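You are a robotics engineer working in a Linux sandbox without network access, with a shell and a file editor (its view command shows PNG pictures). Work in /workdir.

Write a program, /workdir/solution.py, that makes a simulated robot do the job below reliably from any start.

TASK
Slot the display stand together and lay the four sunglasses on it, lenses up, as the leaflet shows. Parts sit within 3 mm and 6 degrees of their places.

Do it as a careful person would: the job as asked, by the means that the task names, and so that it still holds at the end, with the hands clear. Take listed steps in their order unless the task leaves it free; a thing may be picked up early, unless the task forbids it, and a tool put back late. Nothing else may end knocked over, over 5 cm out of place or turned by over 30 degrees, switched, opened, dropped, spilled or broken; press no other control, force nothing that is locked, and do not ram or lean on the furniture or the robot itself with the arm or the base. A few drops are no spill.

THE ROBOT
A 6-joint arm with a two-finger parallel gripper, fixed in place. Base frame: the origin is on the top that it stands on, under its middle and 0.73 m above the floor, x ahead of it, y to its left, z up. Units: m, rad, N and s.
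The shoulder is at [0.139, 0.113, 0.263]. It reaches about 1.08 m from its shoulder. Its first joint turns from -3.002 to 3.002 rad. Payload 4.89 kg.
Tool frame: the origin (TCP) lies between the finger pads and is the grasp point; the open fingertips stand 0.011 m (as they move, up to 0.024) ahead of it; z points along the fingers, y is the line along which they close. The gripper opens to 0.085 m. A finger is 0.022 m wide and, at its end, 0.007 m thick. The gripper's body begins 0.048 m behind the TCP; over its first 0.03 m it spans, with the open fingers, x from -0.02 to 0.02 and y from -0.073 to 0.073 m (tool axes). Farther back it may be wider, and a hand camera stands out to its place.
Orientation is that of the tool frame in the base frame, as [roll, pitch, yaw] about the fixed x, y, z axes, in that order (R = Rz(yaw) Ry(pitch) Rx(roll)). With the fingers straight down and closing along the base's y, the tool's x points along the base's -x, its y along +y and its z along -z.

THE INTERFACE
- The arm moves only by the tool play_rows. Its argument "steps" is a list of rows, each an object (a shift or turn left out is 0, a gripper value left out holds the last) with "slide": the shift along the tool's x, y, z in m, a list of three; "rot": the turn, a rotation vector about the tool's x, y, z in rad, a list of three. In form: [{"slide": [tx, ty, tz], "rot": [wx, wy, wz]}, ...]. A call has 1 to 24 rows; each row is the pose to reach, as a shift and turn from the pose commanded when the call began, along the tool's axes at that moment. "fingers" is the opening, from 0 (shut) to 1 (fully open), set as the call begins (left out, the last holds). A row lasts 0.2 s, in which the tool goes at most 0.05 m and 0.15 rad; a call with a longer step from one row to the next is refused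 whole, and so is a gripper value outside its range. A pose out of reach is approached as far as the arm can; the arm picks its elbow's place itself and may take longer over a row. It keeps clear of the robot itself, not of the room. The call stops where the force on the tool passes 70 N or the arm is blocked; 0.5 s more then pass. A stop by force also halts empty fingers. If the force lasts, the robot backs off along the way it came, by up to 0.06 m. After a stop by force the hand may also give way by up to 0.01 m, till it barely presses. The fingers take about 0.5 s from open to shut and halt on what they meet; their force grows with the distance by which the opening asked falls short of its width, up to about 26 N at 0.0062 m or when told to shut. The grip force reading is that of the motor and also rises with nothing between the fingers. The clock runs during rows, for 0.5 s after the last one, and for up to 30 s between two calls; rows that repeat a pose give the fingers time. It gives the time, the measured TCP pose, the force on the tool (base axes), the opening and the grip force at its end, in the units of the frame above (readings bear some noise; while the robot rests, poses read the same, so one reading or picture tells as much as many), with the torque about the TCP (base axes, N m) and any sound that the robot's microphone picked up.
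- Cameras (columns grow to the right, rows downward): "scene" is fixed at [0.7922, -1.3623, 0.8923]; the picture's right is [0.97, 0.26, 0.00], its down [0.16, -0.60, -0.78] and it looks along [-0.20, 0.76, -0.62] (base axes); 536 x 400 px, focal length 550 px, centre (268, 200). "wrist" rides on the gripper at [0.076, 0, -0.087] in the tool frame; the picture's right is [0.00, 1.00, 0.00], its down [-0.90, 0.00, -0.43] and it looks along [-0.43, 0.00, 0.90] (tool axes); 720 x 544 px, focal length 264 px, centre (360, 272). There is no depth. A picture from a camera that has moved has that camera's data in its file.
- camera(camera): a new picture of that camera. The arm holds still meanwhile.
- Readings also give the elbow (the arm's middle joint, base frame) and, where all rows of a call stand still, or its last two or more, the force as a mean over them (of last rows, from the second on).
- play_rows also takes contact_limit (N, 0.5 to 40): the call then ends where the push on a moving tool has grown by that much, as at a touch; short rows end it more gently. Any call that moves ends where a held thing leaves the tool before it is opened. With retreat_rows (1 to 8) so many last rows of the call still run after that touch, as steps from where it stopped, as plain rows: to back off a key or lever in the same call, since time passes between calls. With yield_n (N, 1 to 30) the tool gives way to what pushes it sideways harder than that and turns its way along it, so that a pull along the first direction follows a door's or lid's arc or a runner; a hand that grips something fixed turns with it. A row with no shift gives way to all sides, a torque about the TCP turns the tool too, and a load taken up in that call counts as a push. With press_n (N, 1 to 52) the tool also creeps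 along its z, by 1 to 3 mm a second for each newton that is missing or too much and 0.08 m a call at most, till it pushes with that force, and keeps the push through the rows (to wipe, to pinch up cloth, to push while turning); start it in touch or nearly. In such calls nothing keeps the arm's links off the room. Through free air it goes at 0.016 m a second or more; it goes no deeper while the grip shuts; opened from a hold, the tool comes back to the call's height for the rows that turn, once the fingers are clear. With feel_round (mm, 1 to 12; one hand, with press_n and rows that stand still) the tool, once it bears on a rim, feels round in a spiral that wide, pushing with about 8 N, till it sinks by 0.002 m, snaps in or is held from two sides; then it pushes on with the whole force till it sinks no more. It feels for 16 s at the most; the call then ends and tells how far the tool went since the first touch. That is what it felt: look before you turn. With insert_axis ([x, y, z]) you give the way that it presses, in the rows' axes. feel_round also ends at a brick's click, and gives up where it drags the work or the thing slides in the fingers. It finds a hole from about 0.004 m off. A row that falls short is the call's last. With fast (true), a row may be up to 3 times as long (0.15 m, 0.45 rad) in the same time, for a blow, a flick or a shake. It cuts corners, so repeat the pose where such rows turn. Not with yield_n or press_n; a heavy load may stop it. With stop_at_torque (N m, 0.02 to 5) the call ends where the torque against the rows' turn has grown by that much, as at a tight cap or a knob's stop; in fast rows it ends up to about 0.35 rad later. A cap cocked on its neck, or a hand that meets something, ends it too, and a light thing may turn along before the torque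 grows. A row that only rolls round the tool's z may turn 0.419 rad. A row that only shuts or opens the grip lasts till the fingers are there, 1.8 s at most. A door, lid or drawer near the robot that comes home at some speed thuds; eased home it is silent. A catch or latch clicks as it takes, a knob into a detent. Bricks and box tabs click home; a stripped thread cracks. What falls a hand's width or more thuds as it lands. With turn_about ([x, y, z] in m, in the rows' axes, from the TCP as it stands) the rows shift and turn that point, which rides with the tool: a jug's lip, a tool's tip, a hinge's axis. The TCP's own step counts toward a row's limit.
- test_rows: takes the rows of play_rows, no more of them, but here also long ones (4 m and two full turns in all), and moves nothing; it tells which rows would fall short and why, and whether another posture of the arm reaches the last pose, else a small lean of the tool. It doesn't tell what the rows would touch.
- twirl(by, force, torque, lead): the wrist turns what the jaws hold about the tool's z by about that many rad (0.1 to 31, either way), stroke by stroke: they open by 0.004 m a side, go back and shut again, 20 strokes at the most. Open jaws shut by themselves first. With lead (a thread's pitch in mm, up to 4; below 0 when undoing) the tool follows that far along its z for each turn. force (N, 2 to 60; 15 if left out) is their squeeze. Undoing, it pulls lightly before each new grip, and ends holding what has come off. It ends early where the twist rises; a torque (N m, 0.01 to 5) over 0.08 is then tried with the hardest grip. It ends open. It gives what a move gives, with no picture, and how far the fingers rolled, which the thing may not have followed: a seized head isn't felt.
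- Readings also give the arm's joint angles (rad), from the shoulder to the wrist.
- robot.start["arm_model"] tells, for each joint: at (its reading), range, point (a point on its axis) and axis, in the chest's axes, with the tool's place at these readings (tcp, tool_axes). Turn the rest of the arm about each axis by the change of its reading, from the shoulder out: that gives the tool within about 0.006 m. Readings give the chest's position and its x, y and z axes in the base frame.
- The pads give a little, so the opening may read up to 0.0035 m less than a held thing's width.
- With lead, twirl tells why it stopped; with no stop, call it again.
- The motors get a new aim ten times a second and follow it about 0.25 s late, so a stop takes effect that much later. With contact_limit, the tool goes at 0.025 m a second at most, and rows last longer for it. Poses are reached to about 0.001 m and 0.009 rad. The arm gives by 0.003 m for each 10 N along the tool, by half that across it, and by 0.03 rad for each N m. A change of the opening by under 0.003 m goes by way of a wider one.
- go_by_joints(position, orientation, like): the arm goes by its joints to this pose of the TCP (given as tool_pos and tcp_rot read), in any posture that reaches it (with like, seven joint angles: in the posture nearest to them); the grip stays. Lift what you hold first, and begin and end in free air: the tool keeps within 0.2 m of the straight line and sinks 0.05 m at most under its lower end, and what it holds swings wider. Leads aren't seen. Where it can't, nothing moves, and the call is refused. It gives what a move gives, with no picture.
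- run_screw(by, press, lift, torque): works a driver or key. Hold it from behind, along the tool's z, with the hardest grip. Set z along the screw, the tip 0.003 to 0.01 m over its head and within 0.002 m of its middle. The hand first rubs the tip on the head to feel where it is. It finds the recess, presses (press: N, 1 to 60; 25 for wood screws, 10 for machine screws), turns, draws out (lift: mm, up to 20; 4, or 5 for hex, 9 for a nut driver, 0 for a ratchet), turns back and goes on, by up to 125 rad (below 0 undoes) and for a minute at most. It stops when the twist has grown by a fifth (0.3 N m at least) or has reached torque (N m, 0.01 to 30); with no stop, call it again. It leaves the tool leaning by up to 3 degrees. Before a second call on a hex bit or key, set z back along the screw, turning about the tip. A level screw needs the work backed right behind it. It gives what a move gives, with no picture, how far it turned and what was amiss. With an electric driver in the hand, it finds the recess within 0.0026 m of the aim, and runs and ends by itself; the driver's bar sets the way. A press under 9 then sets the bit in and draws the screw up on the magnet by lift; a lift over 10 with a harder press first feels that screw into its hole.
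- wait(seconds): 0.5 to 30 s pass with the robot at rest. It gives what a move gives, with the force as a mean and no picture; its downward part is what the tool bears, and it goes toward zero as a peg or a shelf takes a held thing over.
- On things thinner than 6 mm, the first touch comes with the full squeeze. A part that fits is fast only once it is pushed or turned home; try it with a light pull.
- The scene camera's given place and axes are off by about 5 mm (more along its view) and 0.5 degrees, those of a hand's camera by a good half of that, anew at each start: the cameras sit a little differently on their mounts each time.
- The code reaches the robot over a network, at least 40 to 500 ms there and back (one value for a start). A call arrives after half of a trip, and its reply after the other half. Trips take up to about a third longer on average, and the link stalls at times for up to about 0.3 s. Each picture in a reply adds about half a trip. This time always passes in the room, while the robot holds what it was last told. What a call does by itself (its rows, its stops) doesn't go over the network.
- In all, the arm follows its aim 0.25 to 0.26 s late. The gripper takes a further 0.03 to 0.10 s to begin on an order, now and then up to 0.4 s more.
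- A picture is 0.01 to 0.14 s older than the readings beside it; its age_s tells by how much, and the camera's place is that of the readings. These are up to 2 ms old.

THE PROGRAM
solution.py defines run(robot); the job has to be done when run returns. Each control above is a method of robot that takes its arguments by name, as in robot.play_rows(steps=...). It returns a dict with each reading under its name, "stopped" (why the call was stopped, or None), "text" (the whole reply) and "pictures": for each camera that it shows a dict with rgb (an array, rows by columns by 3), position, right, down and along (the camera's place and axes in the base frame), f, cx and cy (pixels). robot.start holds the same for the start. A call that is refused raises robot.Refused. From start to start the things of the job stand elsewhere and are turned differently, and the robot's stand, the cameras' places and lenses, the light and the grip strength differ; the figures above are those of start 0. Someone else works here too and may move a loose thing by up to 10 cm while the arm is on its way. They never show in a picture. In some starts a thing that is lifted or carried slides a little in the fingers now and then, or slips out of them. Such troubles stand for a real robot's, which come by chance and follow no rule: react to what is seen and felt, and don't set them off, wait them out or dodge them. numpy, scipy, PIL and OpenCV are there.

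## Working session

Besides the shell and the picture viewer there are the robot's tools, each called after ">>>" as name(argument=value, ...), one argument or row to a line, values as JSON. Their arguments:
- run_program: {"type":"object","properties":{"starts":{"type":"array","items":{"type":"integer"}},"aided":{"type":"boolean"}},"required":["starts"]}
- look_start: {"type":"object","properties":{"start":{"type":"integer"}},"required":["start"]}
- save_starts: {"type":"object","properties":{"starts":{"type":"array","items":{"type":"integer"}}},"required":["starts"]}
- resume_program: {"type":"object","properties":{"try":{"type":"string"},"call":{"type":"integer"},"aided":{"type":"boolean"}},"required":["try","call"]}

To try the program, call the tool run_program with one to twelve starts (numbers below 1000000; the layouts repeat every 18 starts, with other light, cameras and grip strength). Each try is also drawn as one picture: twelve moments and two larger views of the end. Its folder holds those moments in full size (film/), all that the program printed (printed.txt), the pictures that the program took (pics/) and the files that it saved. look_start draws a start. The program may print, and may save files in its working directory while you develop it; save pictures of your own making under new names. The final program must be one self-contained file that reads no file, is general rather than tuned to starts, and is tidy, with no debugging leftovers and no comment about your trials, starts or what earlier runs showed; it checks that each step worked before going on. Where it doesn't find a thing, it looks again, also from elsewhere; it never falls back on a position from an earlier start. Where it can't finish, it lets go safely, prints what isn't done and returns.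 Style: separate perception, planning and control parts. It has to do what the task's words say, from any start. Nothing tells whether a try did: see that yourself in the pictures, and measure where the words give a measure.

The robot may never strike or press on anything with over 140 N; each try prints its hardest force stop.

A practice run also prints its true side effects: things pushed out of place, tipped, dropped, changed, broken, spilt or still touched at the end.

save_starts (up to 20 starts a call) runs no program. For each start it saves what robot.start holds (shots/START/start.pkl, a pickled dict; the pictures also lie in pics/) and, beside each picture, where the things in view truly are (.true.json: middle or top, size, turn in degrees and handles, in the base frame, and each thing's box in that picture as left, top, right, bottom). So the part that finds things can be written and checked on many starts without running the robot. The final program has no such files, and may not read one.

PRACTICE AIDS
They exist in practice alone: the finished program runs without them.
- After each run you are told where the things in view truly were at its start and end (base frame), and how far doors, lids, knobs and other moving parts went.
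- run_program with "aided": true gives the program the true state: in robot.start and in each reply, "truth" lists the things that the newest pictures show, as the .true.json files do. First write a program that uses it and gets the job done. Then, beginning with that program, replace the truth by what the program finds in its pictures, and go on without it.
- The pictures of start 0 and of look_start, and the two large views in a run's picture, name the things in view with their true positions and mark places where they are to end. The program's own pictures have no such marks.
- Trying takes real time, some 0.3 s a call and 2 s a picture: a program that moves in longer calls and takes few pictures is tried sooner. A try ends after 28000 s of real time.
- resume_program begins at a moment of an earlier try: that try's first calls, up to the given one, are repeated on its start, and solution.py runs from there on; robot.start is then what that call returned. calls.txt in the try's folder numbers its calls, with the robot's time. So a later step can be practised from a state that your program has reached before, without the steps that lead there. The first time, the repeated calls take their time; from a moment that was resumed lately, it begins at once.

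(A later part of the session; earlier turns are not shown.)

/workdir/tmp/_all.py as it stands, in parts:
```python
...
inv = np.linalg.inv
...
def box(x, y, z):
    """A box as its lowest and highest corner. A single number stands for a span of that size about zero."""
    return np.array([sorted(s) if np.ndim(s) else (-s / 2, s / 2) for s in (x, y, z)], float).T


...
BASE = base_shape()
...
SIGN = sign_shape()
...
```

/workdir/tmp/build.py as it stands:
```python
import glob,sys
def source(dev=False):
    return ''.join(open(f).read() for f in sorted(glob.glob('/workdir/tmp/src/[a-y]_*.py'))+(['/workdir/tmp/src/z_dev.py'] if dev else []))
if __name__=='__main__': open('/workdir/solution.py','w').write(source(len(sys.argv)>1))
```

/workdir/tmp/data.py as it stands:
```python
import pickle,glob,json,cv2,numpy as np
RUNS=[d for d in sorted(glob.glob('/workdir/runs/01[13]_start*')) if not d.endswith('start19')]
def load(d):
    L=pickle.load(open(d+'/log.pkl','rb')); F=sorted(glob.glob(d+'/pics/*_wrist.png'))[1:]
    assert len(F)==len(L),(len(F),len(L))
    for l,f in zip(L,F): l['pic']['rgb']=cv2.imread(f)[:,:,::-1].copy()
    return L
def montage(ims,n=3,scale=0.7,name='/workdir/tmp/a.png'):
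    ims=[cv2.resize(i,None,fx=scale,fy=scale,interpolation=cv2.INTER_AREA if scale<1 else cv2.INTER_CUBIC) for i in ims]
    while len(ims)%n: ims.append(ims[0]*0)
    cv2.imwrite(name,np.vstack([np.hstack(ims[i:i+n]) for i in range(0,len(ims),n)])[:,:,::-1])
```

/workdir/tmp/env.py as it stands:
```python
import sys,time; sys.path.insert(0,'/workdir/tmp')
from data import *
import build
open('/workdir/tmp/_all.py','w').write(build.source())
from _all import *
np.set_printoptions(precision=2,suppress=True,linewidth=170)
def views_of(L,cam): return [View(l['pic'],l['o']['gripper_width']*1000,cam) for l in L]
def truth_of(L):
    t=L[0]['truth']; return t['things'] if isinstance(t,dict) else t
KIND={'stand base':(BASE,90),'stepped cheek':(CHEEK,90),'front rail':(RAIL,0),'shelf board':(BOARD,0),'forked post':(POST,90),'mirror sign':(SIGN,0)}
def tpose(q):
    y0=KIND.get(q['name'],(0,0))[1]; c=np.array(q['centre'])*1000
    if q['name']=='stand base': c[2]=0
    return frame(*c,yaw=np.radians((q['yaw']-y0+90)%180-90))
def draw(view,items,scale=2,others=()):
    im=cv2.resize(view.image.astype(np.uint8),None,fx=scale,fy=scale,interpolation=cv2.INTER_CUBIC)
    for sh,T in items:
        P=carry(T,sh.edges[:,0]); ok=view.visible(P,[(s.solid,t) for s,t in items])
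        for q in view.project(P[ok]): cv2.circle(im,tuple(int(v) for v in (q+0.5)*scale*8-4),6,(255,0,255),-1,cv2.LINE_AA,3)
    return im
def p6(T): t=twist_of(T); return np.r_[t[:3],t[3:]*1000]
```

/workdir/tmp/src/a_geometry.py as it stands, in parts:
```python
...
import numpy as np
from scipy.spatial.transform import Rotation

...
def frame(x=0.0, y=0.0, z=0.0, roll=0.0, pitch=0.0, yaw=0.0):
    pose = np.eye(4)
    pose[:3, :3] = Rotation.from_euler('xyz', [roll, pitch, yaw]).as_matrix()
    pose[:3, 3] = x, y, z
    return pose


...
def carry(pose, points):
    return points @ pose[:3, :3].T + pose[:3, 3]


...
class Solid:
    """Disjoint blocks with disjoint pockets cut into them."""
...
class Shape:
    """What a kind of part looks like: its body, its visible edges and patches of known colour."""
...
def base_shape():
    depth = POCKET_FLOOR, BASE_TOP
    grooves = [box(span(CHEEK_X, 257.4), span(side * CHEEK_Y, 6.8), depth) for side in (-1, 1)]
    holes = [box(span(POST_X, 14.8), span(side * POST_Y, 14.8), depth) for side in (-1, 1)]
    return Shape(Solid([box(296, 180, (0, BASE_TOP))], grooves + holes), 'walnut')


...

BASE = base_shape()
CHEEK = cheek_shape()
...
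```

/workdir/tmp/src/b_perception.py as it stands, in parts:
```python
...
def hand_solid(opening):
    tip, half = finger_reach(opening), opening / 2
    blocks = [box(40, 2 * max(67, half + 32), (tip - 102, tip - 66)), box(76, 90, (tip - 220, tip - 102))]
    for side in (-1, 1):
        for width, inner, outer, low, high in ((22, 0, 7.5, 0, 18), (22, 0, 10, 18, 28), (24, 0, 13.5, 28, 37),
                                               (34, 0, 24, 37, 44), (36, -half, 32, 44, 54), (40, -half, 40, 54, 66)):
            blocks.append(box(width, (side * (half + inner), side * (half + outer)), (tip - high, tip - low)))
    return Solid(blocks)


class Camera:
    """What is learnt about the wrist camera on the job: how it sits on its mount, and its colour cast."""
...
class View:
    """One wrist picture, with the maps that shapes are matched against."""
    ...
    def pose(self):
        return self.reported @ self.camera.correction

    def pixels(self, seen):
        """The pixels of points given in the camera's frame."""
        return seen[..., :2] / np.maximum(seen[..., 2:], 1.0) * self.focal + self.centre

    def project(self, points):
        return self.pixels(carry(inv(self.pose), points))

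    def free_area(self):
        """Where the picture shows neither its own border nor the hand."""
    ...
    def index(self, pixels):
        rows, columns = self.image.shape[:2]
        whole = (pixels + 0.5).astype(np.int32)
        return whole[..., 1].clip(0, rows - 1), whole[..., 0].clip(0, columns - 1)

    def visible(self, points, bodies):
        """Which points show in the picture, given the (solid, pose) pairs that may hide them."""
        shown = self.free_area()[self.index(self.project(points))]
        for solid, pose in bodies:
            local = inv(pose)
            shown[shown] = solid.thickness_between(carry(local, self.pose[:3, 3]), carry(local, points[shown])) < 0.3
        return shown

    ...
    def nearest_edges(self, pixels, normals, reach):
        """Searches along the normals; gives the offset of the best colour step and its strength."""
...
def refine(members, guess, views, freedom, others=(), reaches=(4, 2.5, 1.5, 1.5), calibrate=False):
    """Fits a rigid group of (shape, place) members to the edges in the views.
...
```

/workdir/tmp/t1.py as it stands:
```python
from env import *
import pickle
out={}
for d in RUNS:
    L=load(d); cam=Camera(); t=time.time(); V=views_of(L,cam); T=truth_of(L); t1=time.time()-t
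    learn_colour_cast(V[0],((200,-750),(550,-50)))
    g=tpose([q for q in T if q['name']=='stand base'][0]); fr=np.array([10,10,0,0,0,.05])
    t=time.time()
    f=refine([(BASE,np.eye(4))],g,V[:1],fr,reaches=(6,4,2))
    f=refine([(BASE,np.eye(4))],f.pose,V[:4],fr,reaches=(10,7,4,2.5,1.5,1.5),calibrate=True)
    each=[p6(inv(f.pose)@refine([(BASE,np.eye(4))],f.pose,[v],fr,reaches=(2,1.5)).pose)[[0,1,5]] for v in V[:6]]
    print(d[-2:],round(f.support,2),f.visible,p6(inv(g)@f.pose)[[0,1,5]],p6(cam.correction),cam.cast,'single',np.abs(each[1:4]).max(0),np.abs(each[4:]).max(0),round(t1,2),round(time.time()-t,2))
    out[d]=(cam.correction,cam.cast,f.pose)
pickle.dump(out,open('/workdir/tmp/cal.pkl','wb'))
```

```bash
cd /workdir/tmp; sed -i 's/f.pose,V\[:4\],fr/f.pose,V[:6],fr/' t1.py; python t1.py; python - <<'E'
from env import *
import pickle
C=pickle.load(open('cal.pkl','rb')); d=RUNS[4]; L=load(d); cam=Camera(); cam.correction,cam.cast,B=C[d]; V=views_of(L,cam); T=truth_of(L)
items=[(BASE,B)]
for q in T:
    if q['name'] in KIND and q['name']!='stand base':
        sh=KIND[q['name']][0]; g=tpose(q); f=refine([(sh,np.eye(4))],g,V[4:],np.array([2,2,0,0.02*(sh is SIGN),0,.02]),reaches=(3,2,1.5)); items.append((sh,f.pose)); print(q['name'],round(f.support,2),f.visible,p6(inv(g)@f.pose))
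ims=[]
for k in (4,6,7,9,10,11):
    im=draw(V[k],items,1); im[~V[k].free_area()]//=2; im[~V[k].free_area(),2]+=60; ims.append(im[:460])
montage(ims,3,0.9)
E
```

```text
18 1.0 4412 [ 0.61  0.56 -0.47] [ 3.41  2.05 -5.24  1.82  2.46  2.11] [ 0.08 -0.1 ] single [0.17 0.03 0.91] [0.14 0.17 0.64] 0.84 0.29
20 1.0 4356 [ 0.08 -0.05  7.96] [ 1.42  3.27  5.46 -3.81  0.08  4.74] [ 0.03 -0.07] single [0.2  0.03 0.23] [0.06 0.12 0.25] 0.84 0.28
21 1.0 4344 [-0.49 -0.11 -8.29] [ 5.06 -2.24 -5.29 -2.06 -0.04  0.98] [-0.03 -0.01] single [0.23 0.04 0.4 ] [0.26 0.21 0.65] 0.76 0.28
22 1.0 4362 [-0.68  0.8  -5.21] [-2.2  -0.57 -2.54 -1.83 -8.34 -4.08] [-0.04 -0.04] single [0.05 0.04 0.25] [0.04 0.16 0.58] 0.73 0.28
23 1.0 4349 [-0.19 -0.2  -0.61] [-0.57  0.1   0.92  4.38 -3.22 -2.33] [ 0.02 -0.03] single [0.08 0.05 0.32] [0.1  0.17 0.28] 0.76 0.29
24 0.99 4281 [-0.34 -0.75 -5.25] [-2.88  1.71 -1.53  0.65 -2.36  2.6 ] [-0.02 -0.05] single [0.13 0.03 0.22] [0.19 0.2  0.44] 0.77 0.3
25 1.0 4343 [ 0.63  0.29 -6.08] [2.56 1.64 6.45 1.97 3.6  1.44] [-0.01 -0.01] single [0.16 0.07 0.32] [0.16 0.11 1.17] 0.76 0.29
26 1.0 4356 [-0.72  0.31  0.63] [-1.91 -0.38 -4.96  0.49  1.28 -2.25] [ 0.03 -0.05] single [0.22 0.01 0.43] [0.22 0.08 0.25] 0.77 0.29
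27 1.0 4347 [-0.24  0.4   8.34] [ 1.69 -0.78 -0.21 -2.47  1.47 -0.1 ] [-0.01  0.01] single [0.41 0.09 0.24] [0.06 0.09 0.45] 0.77 0.3
28 0.99 4345 [-0.06 -0.6   8.56] [-0.04 -0.87  4.3   2.62  2.58  4.56] [ 0.07 -0.12] single [0.13 0.07 0.36] [0.03 0.09 1.08] 0.8 0.3
29 1.0 4350 [-0.57  0.57  5.51] [-0.23 -0.9   2.01 -2.97 -2.   -4.12] [ 0.01 -0.04] single [0.14 0.12 0.48] [0.11 0.24 0.19] 0.78 0.31
30 1.0 4342 [-0.09  0.36  8.47] [ 1.42 -3.28 -0.03 -0.45  1.94 -3.53] [-0.01 -0.06] single [0.29 0.11 0.15] [0.11 0.09 0.84] 0.78 0.3
31 1.0 4336 [ 0.23 -0.03 -2.23] [-1.67 -0.64  0.03  3.36  3.23  1.6 ] [ 0.04 -0.05] single [0.02 0.04 0.46] [0.01 0.15 0.69] 0.81 0.33
32 1.0 4345 [-0.36  0.35  3.62] [ 1.71 -2.01  3.84 -4.19 -1.55  0.1 ] [ 0.   -0.08] single [0.32 0.1  0.62] [0.13 0.31 0.82] 0.83 0.33
33 0.99 4337 [-0.17  0.38 -7.52] [ 0.26 -3.46  0.19  5.65 -1.1  -0.48] [ 0.02 -0.08] single [0.4  0.08 0.23] [0.13 0.19 0.14] 0.82 0.35
34 1.0 4343 [-0.02  0.42 -1.74] [ 0.59 -5.24  4.79 -4.27 -1.97  1.08] [ 0.04 -0.06] single [0.26 0.04 0.3 ] [0.13 0.12 0.46] 0.84 0.33
35 1.0 4339 [0.52 0.45 5.16] [-1.65 -0.61  5.48  1.05  0.62  0.49] [-0.19  0.07] single [0.26 0.09 0.26] [0.02 0.1  0.09] 0.84 0.3
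stepped cheek 0.76 1197 [-0.21 -0.37  0.   -0.   -0.    5.58]
forked post 0.86 327 [-0.66 -0.27  0.    0.   -0.    7.2 ]
stepped cheek 0.66 1206 [-0.39 -0.37  0.    0.   -0.    6.13]
forked post 0.71 331 [-0.86 -0.2  -0.    0.   -0.   14.16]
mirror sign 0.74 792 [-0.62  1.74 -0.    5.18 -0.    6.12]
front rail 0.76 425 [-0.13  0.29 -0.   -0.    0.   -0.7 ]
shelf board 0.96 648 [-0.08  0.07  0.    0.    0.   -5.44]
front rail 0.88 337 [-0.71  0.36 -0.   -0.   -0.   -0.36]
shelf board 0.97 431 [ 0.04 -0.33 -0.   -0.   -0.   -5.62]
front rail 0.75 483 [ 0.25  0.18  0.   -0.    0.   -0.95]
shelf board 0.95 955 [ 0.15  0.03  0.    0.    0.   -5.68]
front rail 0.93 308 [-0.48  0.43 -0.   -0.    0.    0.03]
```

View /workdir/tmp/a.png

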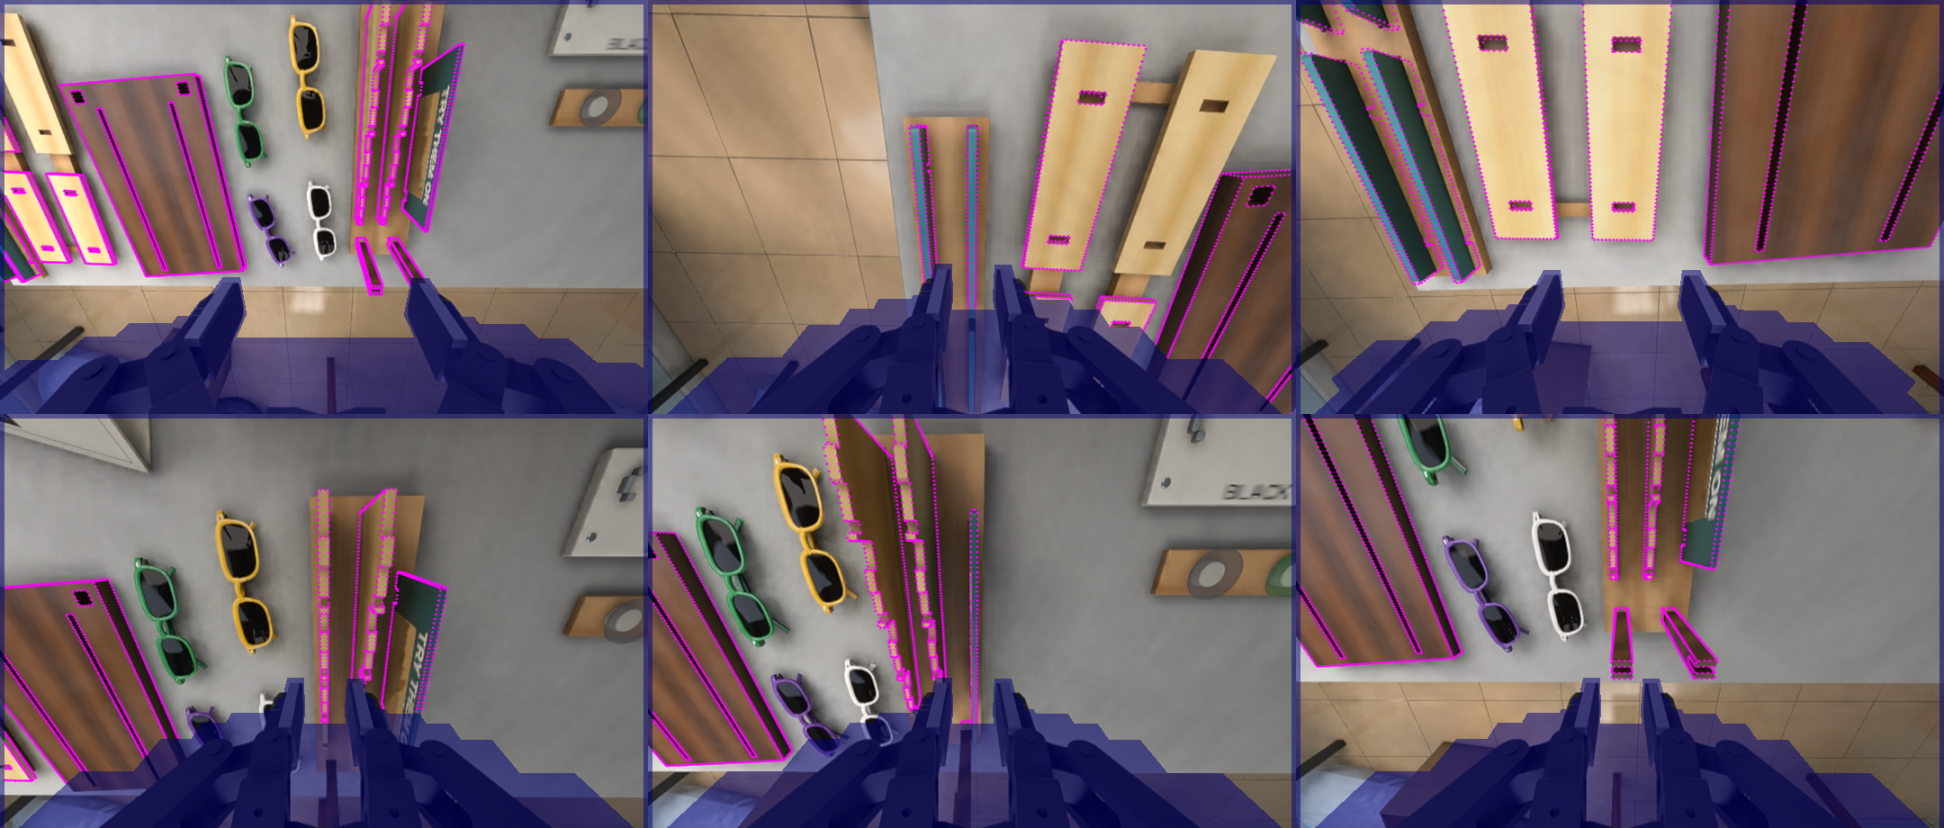

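```bash
cd /workdir/tmp; python - <<'E'
s=open('src/b_perception.py').read()
s=s.replace("(34, 0, 24, 37, 44), (36, -half, 32, 44, 54), (40, -half, 40, 54, 66)):","(32, 0, 24, 37, 44), (34, 0, 32, 44, 54), (38, 0, 38, 54, 66)):")
open('src/b_perception.py','w').write(s)
E
cat > t2.py <<'E'
from env import *
import pickle
def rect(view,T,x0,x1,y0,y1,z,res):
    X,Y=np.meshgrid(np.arange(x0,x1,res),np.arange(y1,y0,-res)); P=carry(T,np.stack([X,Y,X*0+z],-1).reshape(-1,3))
    return cv2.remap(view.image,view.project(P).reshape(*X.shape,2).astype(np.float32),None,cv2.INTER_CUBIC).clip(0,255).astype(np.uint8)
def run5():
    L=pickle.load(open('../runs/005_start0/log.pkl','rb')); cam=Camera(); V=[View(o['pictures']['wrist'],85,cam) for o in L]
    f=refine([(BASE,np.eye(4))],frame(474.6,-378.5,yaw=-.036),V[:11],np.array([10,10,0,0,0,.05]),reaches=(10,7,4,2.5,1.5,1.5),calibrate=True)
    return L,V,cam,f
if __name__=='__main__':
    L,V,cam,f=run5(); print(f.support,p6(f.pose),p6(cam.correction))
    T=frame(542,-157,yaw=np.radians(4)); ims=[]
    for k in (19,20,21,22):
        print((inv(T)@V[k].pose)[:3,3])
        im=rect(V[k],T,-80,80,-30,30,21,0.17)
        for x in range(-80,81,10): cv2.line(im,(int((x+80)/.17),0),(int((x+80)/.17),12 if x else 400),(255,0,0))
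        for y in range(-30,31,10): cv2.line(im,(0,int((30-y)/.17)),(12 if y else 1000,int((30-y)/.17)),(255,0,0))
        ims.append(im)
    montage(ims,2,1)
E
python t2.py
```

```text
0.9953165374677002 [ 474.96 -379.09    0.     -0.     -0.    -36.23] [-1.48 -2.01  2.28  4.88  4.82  3.6 ]
[-54.42 -69.65 146.27]
[-214.07  -61.99  147.27]
[ -53.98 -118.05  145.98]
[-216.57 -123.73  146.88]
```

View /workdir/tmp/a.png

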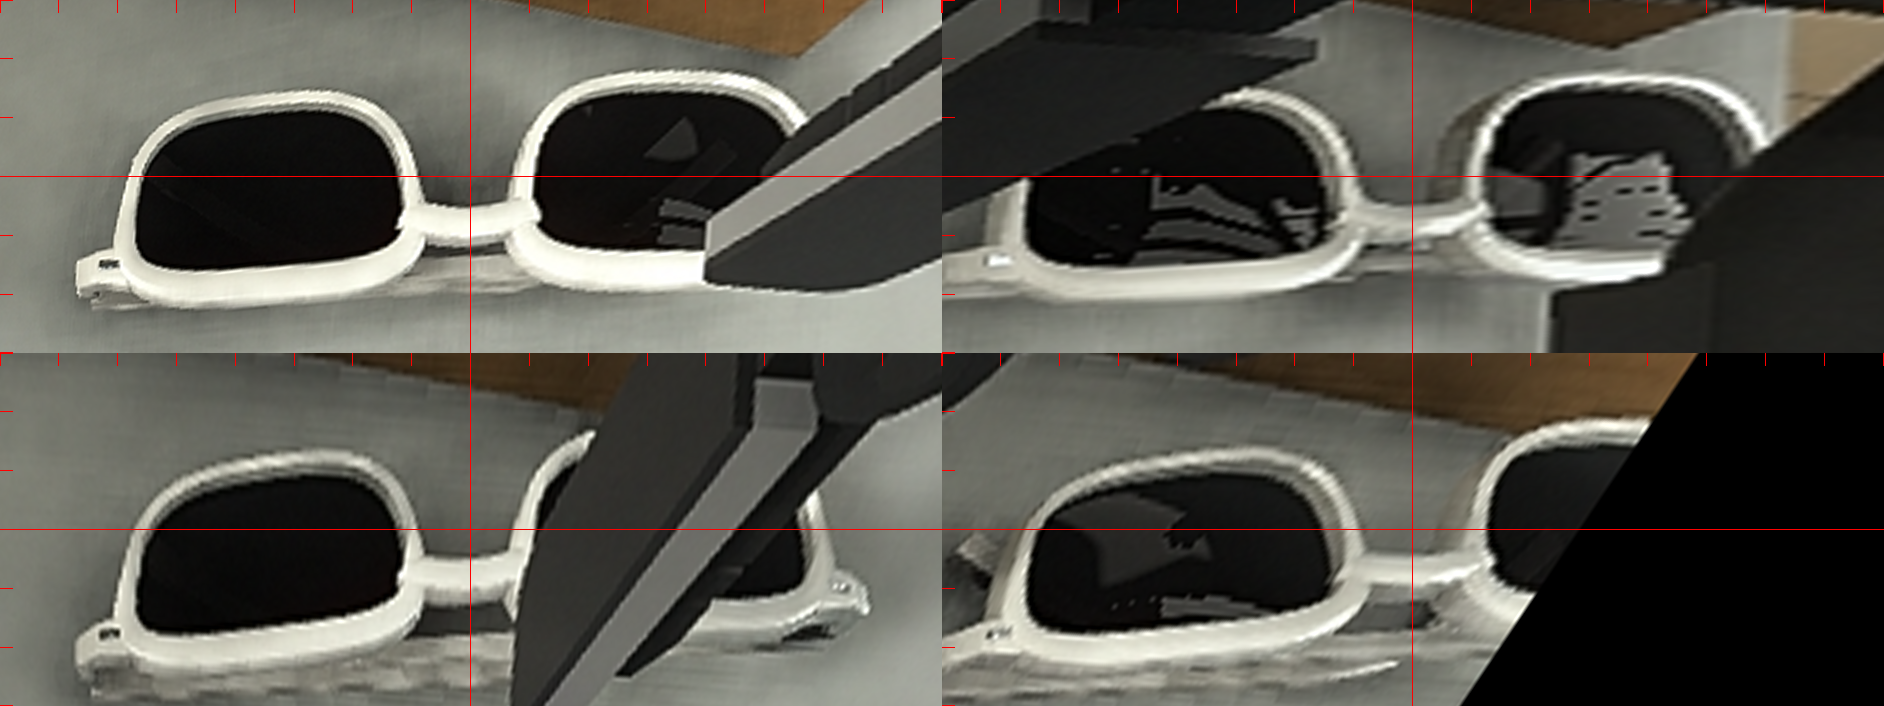

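```bash
cd /workdir/tmp; cat > t3.py <<'E'
from env import *
import pickle
from scipy.interpolate import CubicSpline
from scipy.optimize import least_squares
C=pickle.load(open('cal.pkl','rb'))
inner=np.array([(11.5,-6),(12,2),(16,9.5),(25,12.5),(38,11.5),(49,7),(55,-1),(57,-10),(53,-14.5),(42,-14.5),(28,-13.5),(16,-11.5)],float)
c=inner.mean(0); t=np.roll(inner,-1,0)-np.roll(inner,1,0); n=np.c_[-t[:,1],t[:,0]]; n/=np.linalg.norm(n,axis=1,keepdims=True); n*=np.sign(((inner-c)*n).sum(1))[:,None]
outer=inner+n*np.where(inner[:,1:]<-11,4,3)
S=np.arange(0,12,0.25)
def model(x,ds=0):
    out=[]
    for ring,off,dz in ((inner,x[:12],0),(outer,x[12:24],x[29])):
        q=ring+n*off[:,None]; xy=CubicSpline(np.arange(13),np.vstack([q,q[:1]]),bc_type='periodic')(S+ds)
        for s in (-1,1):
            X,Y=xy[:,0]*s,xy[:,1]; out.append(np.c_[X,Y,x[24]+dz+x[25]*X+x[26]*(X/50)**2+x[27]*Y+x[28]*X*Y/50])
    return np.vstack(out)
def shape(x):
    P=model(x); T=model(x,0.01)-P; T/=np.linalg.norm(T,axis=1,keepdims=True); U=np.tile([0,0,1.],(len(P),1))
    return Shape(Solid([box(1,1,1)]),{},np.stack([P,T,U,U],1))
x=np.zeros(30); x[24]=21.5; x[26]=-3
inst=[]
for d in RUNS[:12]:
    L=load(d); cam=Camera(); cam.correction,cam.cast,B=C[d]; V=[View(L[k]['pic'],L[k]['o']['gripper_width']*1000,cam) for k in (2,4,8,9,11)]
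    for v in V: v.free_area(); del v.edge_angle,v.edge_distance,v.chroma,v.brightness
    for q in truth_of(L):
        if 'sungl' in q['name']: g=tpose(q); g[2,3]=0; inst.append([g,g,V,q['name']])
for it,reach in enumerate((4,3,2.5,2,2,1.5,1.5)):
    sh=shape(x); obs=[]
    for I in inst:
        f=refine([(sh,np.eye(4))],I[1],I[2],np.array([3,3,0,0,0,.05]),reaches=(reach,reach)); I[1]=f.pose
    e=np.mean([p6(inv(I[0])@I[1]) for I in inst],0)
    for I in inst:
        for v in I[2]:
            P=carry(I[1],sh.edges[:,0]); ok=np.flatnonzero(v.visible(P,[]))
            if not len(ok): continue
            px=v.project(P[ok]); a=v.project(P[ok]+sh.edges[ok,1]@I[1][:3,:3].T*.1)-px; nn=a[:,::-1]*(1,-1)/np.linalg.norm(a,axis=1,keepdims=True)
            o,s=v.nearest_edges(px,nn,reach); g=s>8
            obs.append((v,inv(v.pose)@I[1],ok[g],(px+nn*o[:,None])[g],nn[g]))
    def res(y):
        P=model(y); return np.concatenate([((v.pixels(carry(R,P[i]))-t)*nn).sum(1) for v,R,i,t,nn in obs])
    r=least_squares(res,x,loss='cauchy',f_scale=0.3*reach,max_nfev=6); x=r.x
    print(reach,np.median(abs(r.fun)),x[24:],e)
print(np.round(inner+n*x[:12,None],1).tolist()); print(np.round(outer+n*x[12:24,None],1).tolist()); print(np.round(x[24:],3).tolist())
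E=np.array([p6(inv(I[0])@I[1]) for I in inst]); print(E.mean(0),E.std(0))
ims=[]
for I in inst[:6]:
    v=I[2][2 if 'green' in I[3] else 4]; im=draw(v,[(shape(x),I[1])],3); c=(v.project(I[1][None,:3,3])[0]*3).astype(int); im=np.pad(im,((400,400),(400,400),(0,0))); ims.append(im[c[1]+50:c[1]+750,c[0]+250:c[0]+550])
montage(ims,6,1)
E
python t3.py
```

```text
4 0.7296488585304854 [20.99  0.03 -2.99 -0.02  0.02  0.14] [ -0.53   1.23  -0.    -0.    -0.   -10.81]
3 0.37311670340558944 [20.85  0.06 -2.79 -0.03  0.01  0.21] [-0.61  1.24 -0.   -0.   -0.   -9.13]
2.5 0.2824851901724651 [20.86  0.07 -2.64 -0.02  0.01  0.12] [-0.57  1.27 -0.   -0.   -0.   -4.55]
2 0.24625807209549178 [20.86  0.07 -2.57 -0.02  0.    0.05] [-0.63  1.27 -0.   -0.   -0.   -2.24]
2 0.24121865826150557 [20.86  0.07 -2.52 -0.02  0.    0.02] [-0.65  1.27 -0.   -0.   -0.   -1.41]
1.5 0.23432342648528767 [20.87  0.07 -2.52 -0.02  0.    0.01] [-0.65  1.28 -0.   -0.   -0.   -1.05]
1.5 0.23365938706149242 [20.88  0.07 -2.52 -0.02  0.    0.01] [-0.66  1.28 -0.   -0.   -0.   -0.9 ]
[[11.0, -6.1], [11.5, 2.1], [15.5, 10.1], [24.9, 13.9], [38.6, 14.3], [51.7, 10.7], [56.7, -0.2], [56.0, -9.9], [52.3, -12.3], [42.0, -14.0], [28.0, -13.8], [15.5, -12.6]]
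[[11.1, -6.1], [11.4, 2.2], [15.5, 10.1], [24.9, 13.9], [38.6, 14.3], [51.8, 10.7], [56.7, -0.2], [59.3, -10.3], [54.0, -17.7], [41.8, -19.5], [27.3, -19.4], [13.5, -17.0]]
[20.876, 0.072, -2.517, -0.021, 0.002, 0.01]
[-0.66  1.28 -0.   -0.   -0.   -0.9 ] [0.34 0.36 0.   0.   0.   4.92]
```

View /workdir/tmp/a.png

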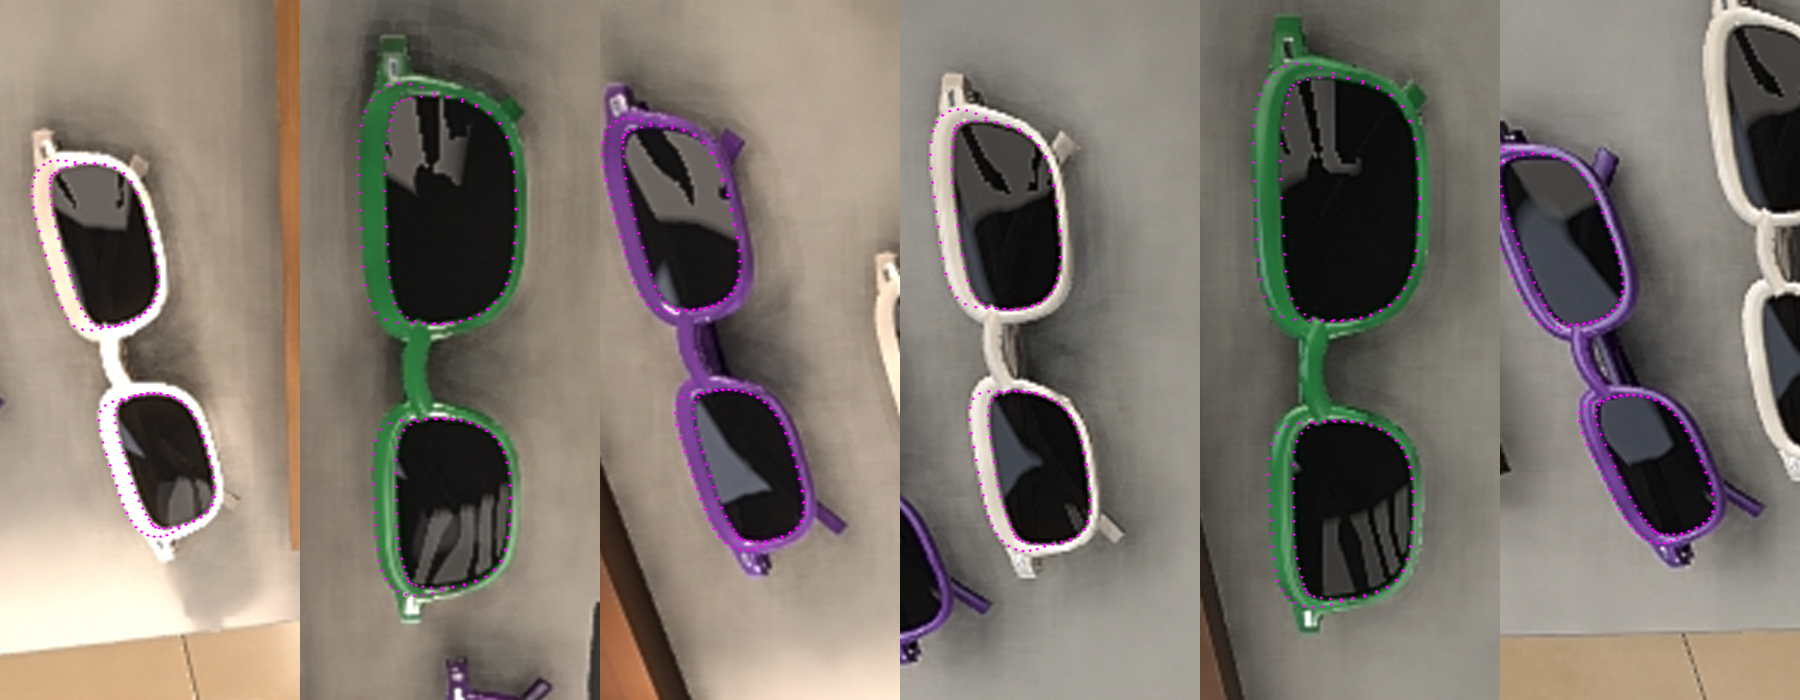

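```bash
cd /workdir/tmp; python - <<'E'
s=open('t3.py').read()
a=s.index('inner=np.array'); b=s.index('\n',a)
s=s[:a]+"inner=np.array([[11.0, -6.1], [11.5, 2.1], [15.5, 10.1], [24.9, 13.9], [38.6, 14.3], [51.7, 10.7], [56.7, -0.2], [56.3, -8.5], [52.3, -12.3], [42.0, -14.0], [28.0, -13.8], [15.5, -12.6]])+[0,1.28]"+s[b:]
s=s.replace("np.where(inner[:,1:]<-11,4,3)","np.where(inner[:,1:]<-10,5.3,3)").replace("x[24]=21.5; x[26]=-3","x[24]=20.9; x[25]=.075; x[26]=-2.5").replace("(4,3,2.5,2,2,1.5,1.5)","(1.5,1.5,1.5,1.5,1.5)").replace("(2,4,8,9,11)","(2,8,9,11)").replace("g[2,3]=0;","g[2,3]=0; g=g@frame(-.66);")
open('t3.py','w').write(s)
E
python t3.py
```

```text
1.5 0.2625661500604035 [20.86  0.07 -2.46 -0.02  0.   -0.08] [-0.   -0.18  0.   -0.    0.   -0.18]
1.5 0.25126709040623313 [20.87  0.07 -2.47 -0.02  0.   -0.09] [ 0.02 -0.19  0.   -0.    0.   -0.45]
1.5 0.24810787780012739 [20.87  0.07 -2.47 -0.02  0.   -0.09] [ 0.02 -0.2   0.   -0.    0.   -0.68]
1.5 0.24621198550496132 [20.86  0.07 -2.47 -0.02  0.   -0.09] [ 0.03 -0.2   0.   -0.    0.   -0.73]
1.5 0.244946912043426 [20.86  0.07 -2.47 -0.02  0.   -0.08] [ 0.05 -0.21 -0.   -0.    0.   -0.71]
[[11.0, -4.8], [11.5, 3.4], [15.4, 11.5], [24.8, 15.5], [38.6, 15.8], [51.8, 12.1], [56.8, 1.1], [56.5, -7.3], [52.3, -11.0], [42.0, -12.4], [28.0, -12.3], [15.6, -11.1]]
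[[7.0, -5.9], [8.9, 4.1], [13.7, 13.4], [24.4, 17.7], [38.9, 18.0], [53.2, 13.9], [59.4, 1.7], [60.5, -8.7], [54.2, -16.1], [42.3, -18.1], [27.7, -18.1], [13.4, -16.0]]
[20.862, 0.072, -2.475, -0.02, 0.002, -0.079]
[ 0.05 -0.21 -0.   -0.    0.   -0.71] [0.34 0.36 0.   0.   0.   4.85]Traceback (most recent call last):
  File "/workdir/tmp/t3.py", line 47, in <module>
    v=I[2][2 if 'green' in I[3] else 4]; im=draw(v,[(shape(x),I[1])],3); c=(v.project(I[1][None,:3,3])[0]*3).astype(int); im=np.pad(im,((400,400),(400,400),(0,0))); ims.append(im[c[1]+50:c[1]+750,c[0]+250:c[0]+550])
      ~~~~^^^^^^^^^^^^^^^^^^^^^^^^^^^^^
IndexError: list index out of range
```

View /workdir/tmp/a.png

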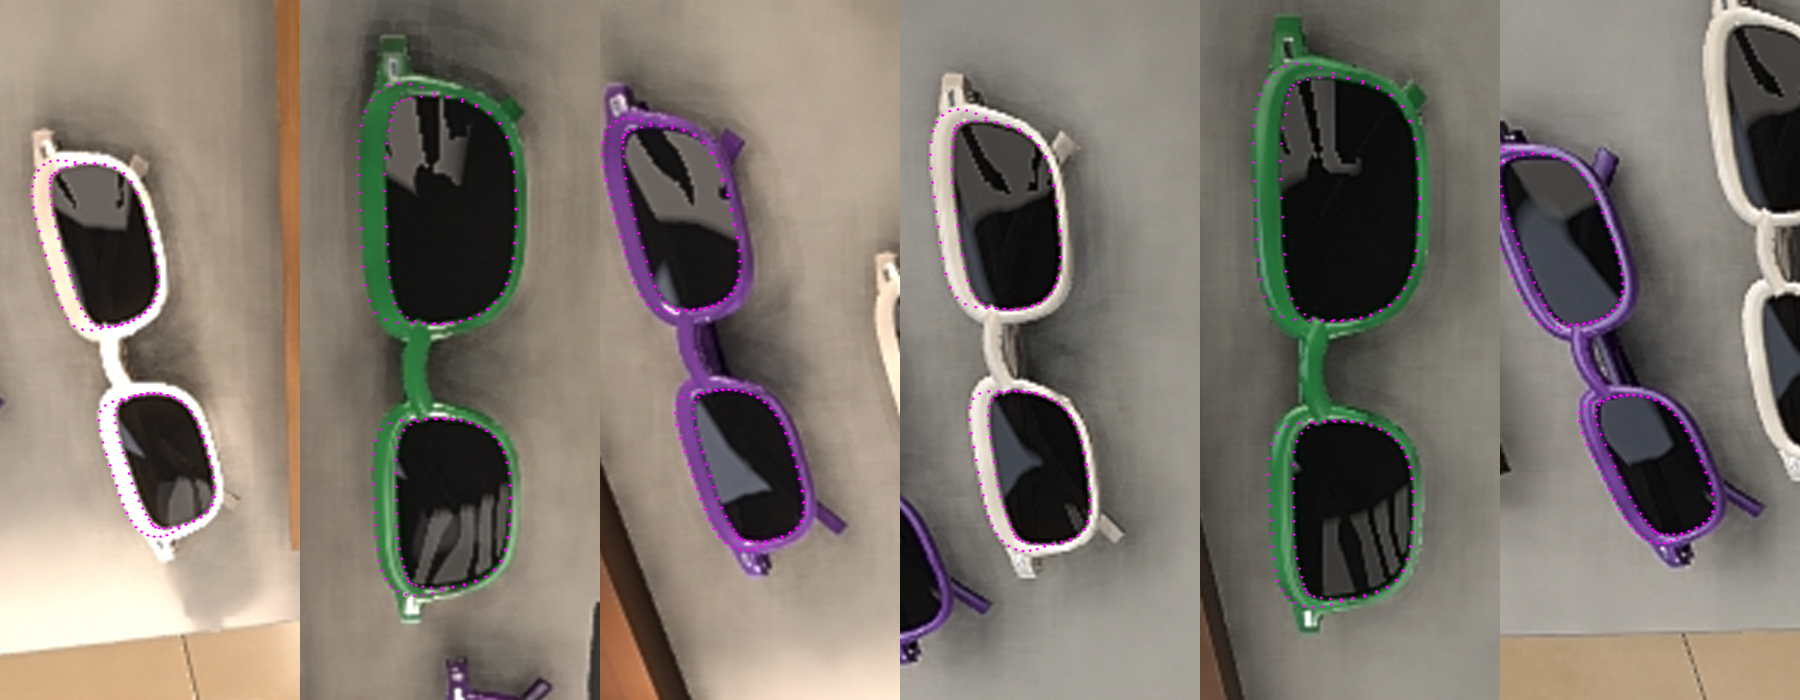

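```bash
cd /workdir/tmp; python - <<'E'
s=open('src/a_geometry.py').read()
s=s.replace("from scipy.spatial","from scipy.interpolate import CubicSpline\nfrom scipy.spatial")
s=s.replace("BASE = base_shape()",'''def glasses_shape(colour):
    """Folded sunglasses: x along the frame, y from the brow to the nose, z the way the lenses face."""
    lens = np.array([(11, -5), (11.5, 3.2), (15.4, 11.3), (24.8, 15.3), (38.6, 15.6), (51.8, 11.9), (56.8, 0.9),
                     (56.5, -7.5), (52.3, -11.2), (42, -12.6), (28, -12.5), (15.6, -11.3)])
    rim = np.array([(7, -6.1), (8.9, 3.9), (13.7, 13.2), (24.4, 17.5), (38.9, 17.8), (53.2, 13.7), (59.4, 1.5),
                    (60.5, -8.9), (54.2, -16.3), (42.3, -18.3), (27.7, -18.3), (13.4, -16.2)])

    def both_sides(outline, at):
        x, y = CubicSpline(np.arange(13), np.vstack([outline, outline[:1]]), bc_type='periodic')(at).T
        return np.vstack([np.c_[side * x, y, 7.9 - 2.5 * (x / 50) ** 2] for side in (-1, 1)])

    def facing_up(*columns):
        return np.stack([*columns, np.tile((0.0, 0.0, 1.0), (len(columns[0]), 1))], 1)

    around, brow = np.arange(0, 12, 0.25), np.arange(8.25, 11, 0.25)
    places, ahead = (np.vstack([both_sides(lens, around + d), both_sides(rim, brow + d)]) for d in (0, 0.01))
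    tangents = (ahead - places) / np.linalg.norm(ahead - places, axis=1, keepdims=True)
    band = both_sides((lens + rim) / 2, np.r_[around[::3], brow]) + (0, 0, 1)
    glass = both_sides(0.7 * lens + 0.3 * lens.mean(0), around[::4])
    return Shape(Solid([box(137, (-18, -6), (-11, 4)), box(118, (-6, 17.5), (-9, 4))]),
                 {colour: facing_up(band), 'black': facing_up(glass)},
                 facing_up(places, tangents, facing_up(places)[:, 1]))


BASE = base_shape()''')
s+='''GLASSES = {colour: glasses_shape(colour) for colour in ('white', 'green', 'purple', 'yellow')}
GLASSES_AT_REST = frame(z=13, pitch=-0.075)
'''
open('src/a_geometry.py','w').write(s)
E
cat > t4.py <<'E'
from env import *
import pickle,collections
C=pickle.load(open('cal.pkl','rb')); F=collections.defaultdict(list); I4=np.eye(4)
for d in RUNS:
    L=load(d); cam=Camera(); cam.correction,cam.cast,B=C[d]; V=views_of(L,cam); items=[(BASE,B,'base')]
    for q in truth_of(L):
        g=tpose(q)
        if 'sungl' in q['name']: sh=GLASSES[q['name'].split()[0]]; g=g@frame(pitch=-.075)
        elif q['name']!='stand base': sh=KIND[q['name']][0]
        else: continue
        if sh is SIGN: g=g@frame(roll=-0.03)
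        f=refine([(sh,I4)],g,V[4:6],np.array([2,2,0,0.03*(sh is SIGN),0,.02]),reaches=(3,2,1.5)); items.append((sh,f.pose,q['name']))
        if sh is SIGN: print(p6(f.pose)[3],end=' ')
    bodies=[(s.solid,t) for s,t,n in items]
    for v in V:
        ft=np.dstack([v.chroma-cam.cast,v.brightness])
        for sh,T,name in items:
            for col,pts in sh.colours.items():
                P=carry(T,pts[:,0]); N=pts[:,1]@T[:3,:3].T; e=v.pose[:3,3]-P; e/=np.linalg.norm(e,axis=1,keepdims=True)
                ok=v.visible(P,bodies)&((N*e).sum(1)>0.3)&((P[:,2]>20)|(N[:,2]>.5))
                for up in (0,1): F[(name if 'sungl' not in name else '',col,up)].append(ft[v.index(v.project(P[ok&((N[:,2]>.5)==up)]))])
        for name,P in (('table',carry(B,np.array([(x,y,0) for x in range(-170,-155,5) for y in range(-90,90,10)]))),('floor',np.array([(x,y,0) for x in range(680,800,20) for y in range(-700,0,50)]))):
            F[(name,'',1)].append(ft[v.index(v.project(P[v.visible(P,bodies)]))])
        T=[t for s,t,n in items if s is CHEEK][0]; P=carry(T,np.array([(x,y,-38) for x in range(134,160,4) for y in range(0,40,4)])); F[('rack','',1)].append(ft[v.index(v.project(P[v.visible(P,bodies)]))])
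        # yellow by hue
        m=(ft[...,1]<-0.9)&(ft[...,0]<0.45)&(ft[...,2]>-0.3); F[('yellowish','',1)].append(ft[m])
print()
for k in sorted(F):
    a=np.vstack(F[k])
    if len(a)>50: print(k,len(a),*np.percentile(a,[3,20,50,80,97],axis=0).T)
E
python t4.py
```

```text
-8.450977912581614 -23.686383597194563 -23.70582420511384 -15.085987802861084 -6.628685224130972 13.420339815517057 -8.371269178145768 6.620953536423116 -49.409889391423214 -11.7254845221379 -35.92776506746719 -47.978198935428026 12.723053901813412 17.425145758687417 -55.970879162711576 -60.676063538248286 -7.531657792234058 
('', 'black', 1) 9656 [-0.11 -0.05 -0.01  0.02  0.08] [-0.04  0.02  0.05  0.09  0.23] [-1.71 -1.55 -1.36 -0.86 -0.29]
('', 'green', 1) 8117 [-0.93 -0.81 -0.66 -0.46 -0.22] [-0.51 -0.46 -0.39 -0.28 -0.14] [-0.25 -0.08  0.03  0.16  0.31]
('', 'purple', 1) 7537 [0.08 0.21 0.3  0.4  0.48] [0.21 0.45 0.6  0.73 0.83] [-0.18 -0.    0.13  0.26  0.41]
('', 'white', 1) 6057 [-0.07 -0.01  0.    0.01  0.07] [-0.07 -0.    0.01  0.02  0.06] [0.18 0.34 0.46 0.58 0.72]
('base', 'walnut', 1) 118156 [0.14 0.19 0.24 0.28 0.32] [-0.27 -0.21 -0.14 -0.09 -0.03] [-0.52 -0.33 -0.19 -0.06  0.09]
('floor', '', 1) 5556 [-0.02  0.1   0.12  0.14  0.2 ] [-0.23 -0.2  -0.16 -0.13 -0.02] [-0.39  0.04  0.23  0.42  0.59]
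('forked post', 'walnut', 0) 5436 [0.08 0.19 0.26 0.3  0.35] [-0.37 -0.28 -0.21 -0.13 -0.04] [-0.89 -0.68 -0.53 -0.37 -0.02]
('forked post', 'walnut', 1) 374 [0.08 0.13 0.16 0.19 0.24] [-0.19 -0.13 -0.09 -0.06 -0.03] [-0.48 -0.32 -0.23 -0.12  0.11]
('front rail', 'teal', 0) 4897 [-0.75 -0.55 -0.45 -0.36 -0.22] [-0.09 -0.05 -0.    0.03  0.07] [-1.04 -0.82 -0.62 -0.48 -0.29]
('front rail', 'teal', 1) 13139 [-0.87 -0.69 -0.54 -0.43 -0.24] [0.02 0.06 0.07 0.08 0.1 ] [-0.28 -0.1   0.01  0.12  0.29]
('mirror sign', 'teal', 0) 3924 [-0.54 -0.44 -0.32 -0.16  0.07] [-0.21 -0.06  0.    0.03  0.06] [-1.2  -0.9  -0.63 -0.45 -0.27]
('mirror sign', 'teal', 1) 3178 [-0.68 -0.57 -0.43 -0.28 -0.13] [0.03 0.05 0.06 0.07 0.09] [-0.5  -0.37 -0.25 -0.07  0.12]
('rack', '', 1) 6460 [0.19 0.21 0.23 0.24 0.27] [-0.35 -0.32 -0.29 -0.26 -0.2 ] [-0.16  0.03  0.15  0.26  0.47]
('shelf board', 'birch', 1) 35641 [-0.04  0.08  0.13  0.15  0.17] [-0.36 -0.32 -0.27 -0.22 -0.13] [0.28 0.4  0.49 0.58 0.7 ]
('stepped cheek', 'birch', 0) 17572 [0.14 0.16 0.19 0.23 0.27] [-0.46 -0.39 -0.35 -0.31 -0.28] [-0.56 -0.3  -0.05  0.13  0.31]
('stepped cheek', 'birch', 1) 9680 [0.07 0.14 0.16 0.17 0.2 ] [-0.37 -0.34 -0.3  -0.26 -0.22] [-0.08  0.13  0.28  0.41  0.55]
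('table', '', 1) 6302 [-0.03 -0.01 -0.01  0.    0.04] [-0.02 -0.    0.01  0.01  0.02] [-0.4  -0.17 -0.02  0.1   0.24]
('yellowish', '', 1) 112622 [0.19 0.21 0.22 0.23 0.26] [-1.55 -1.29 -1.1  -0.97 -0.91] [-0.24  0.02  0.32  0.46  0.61]
```

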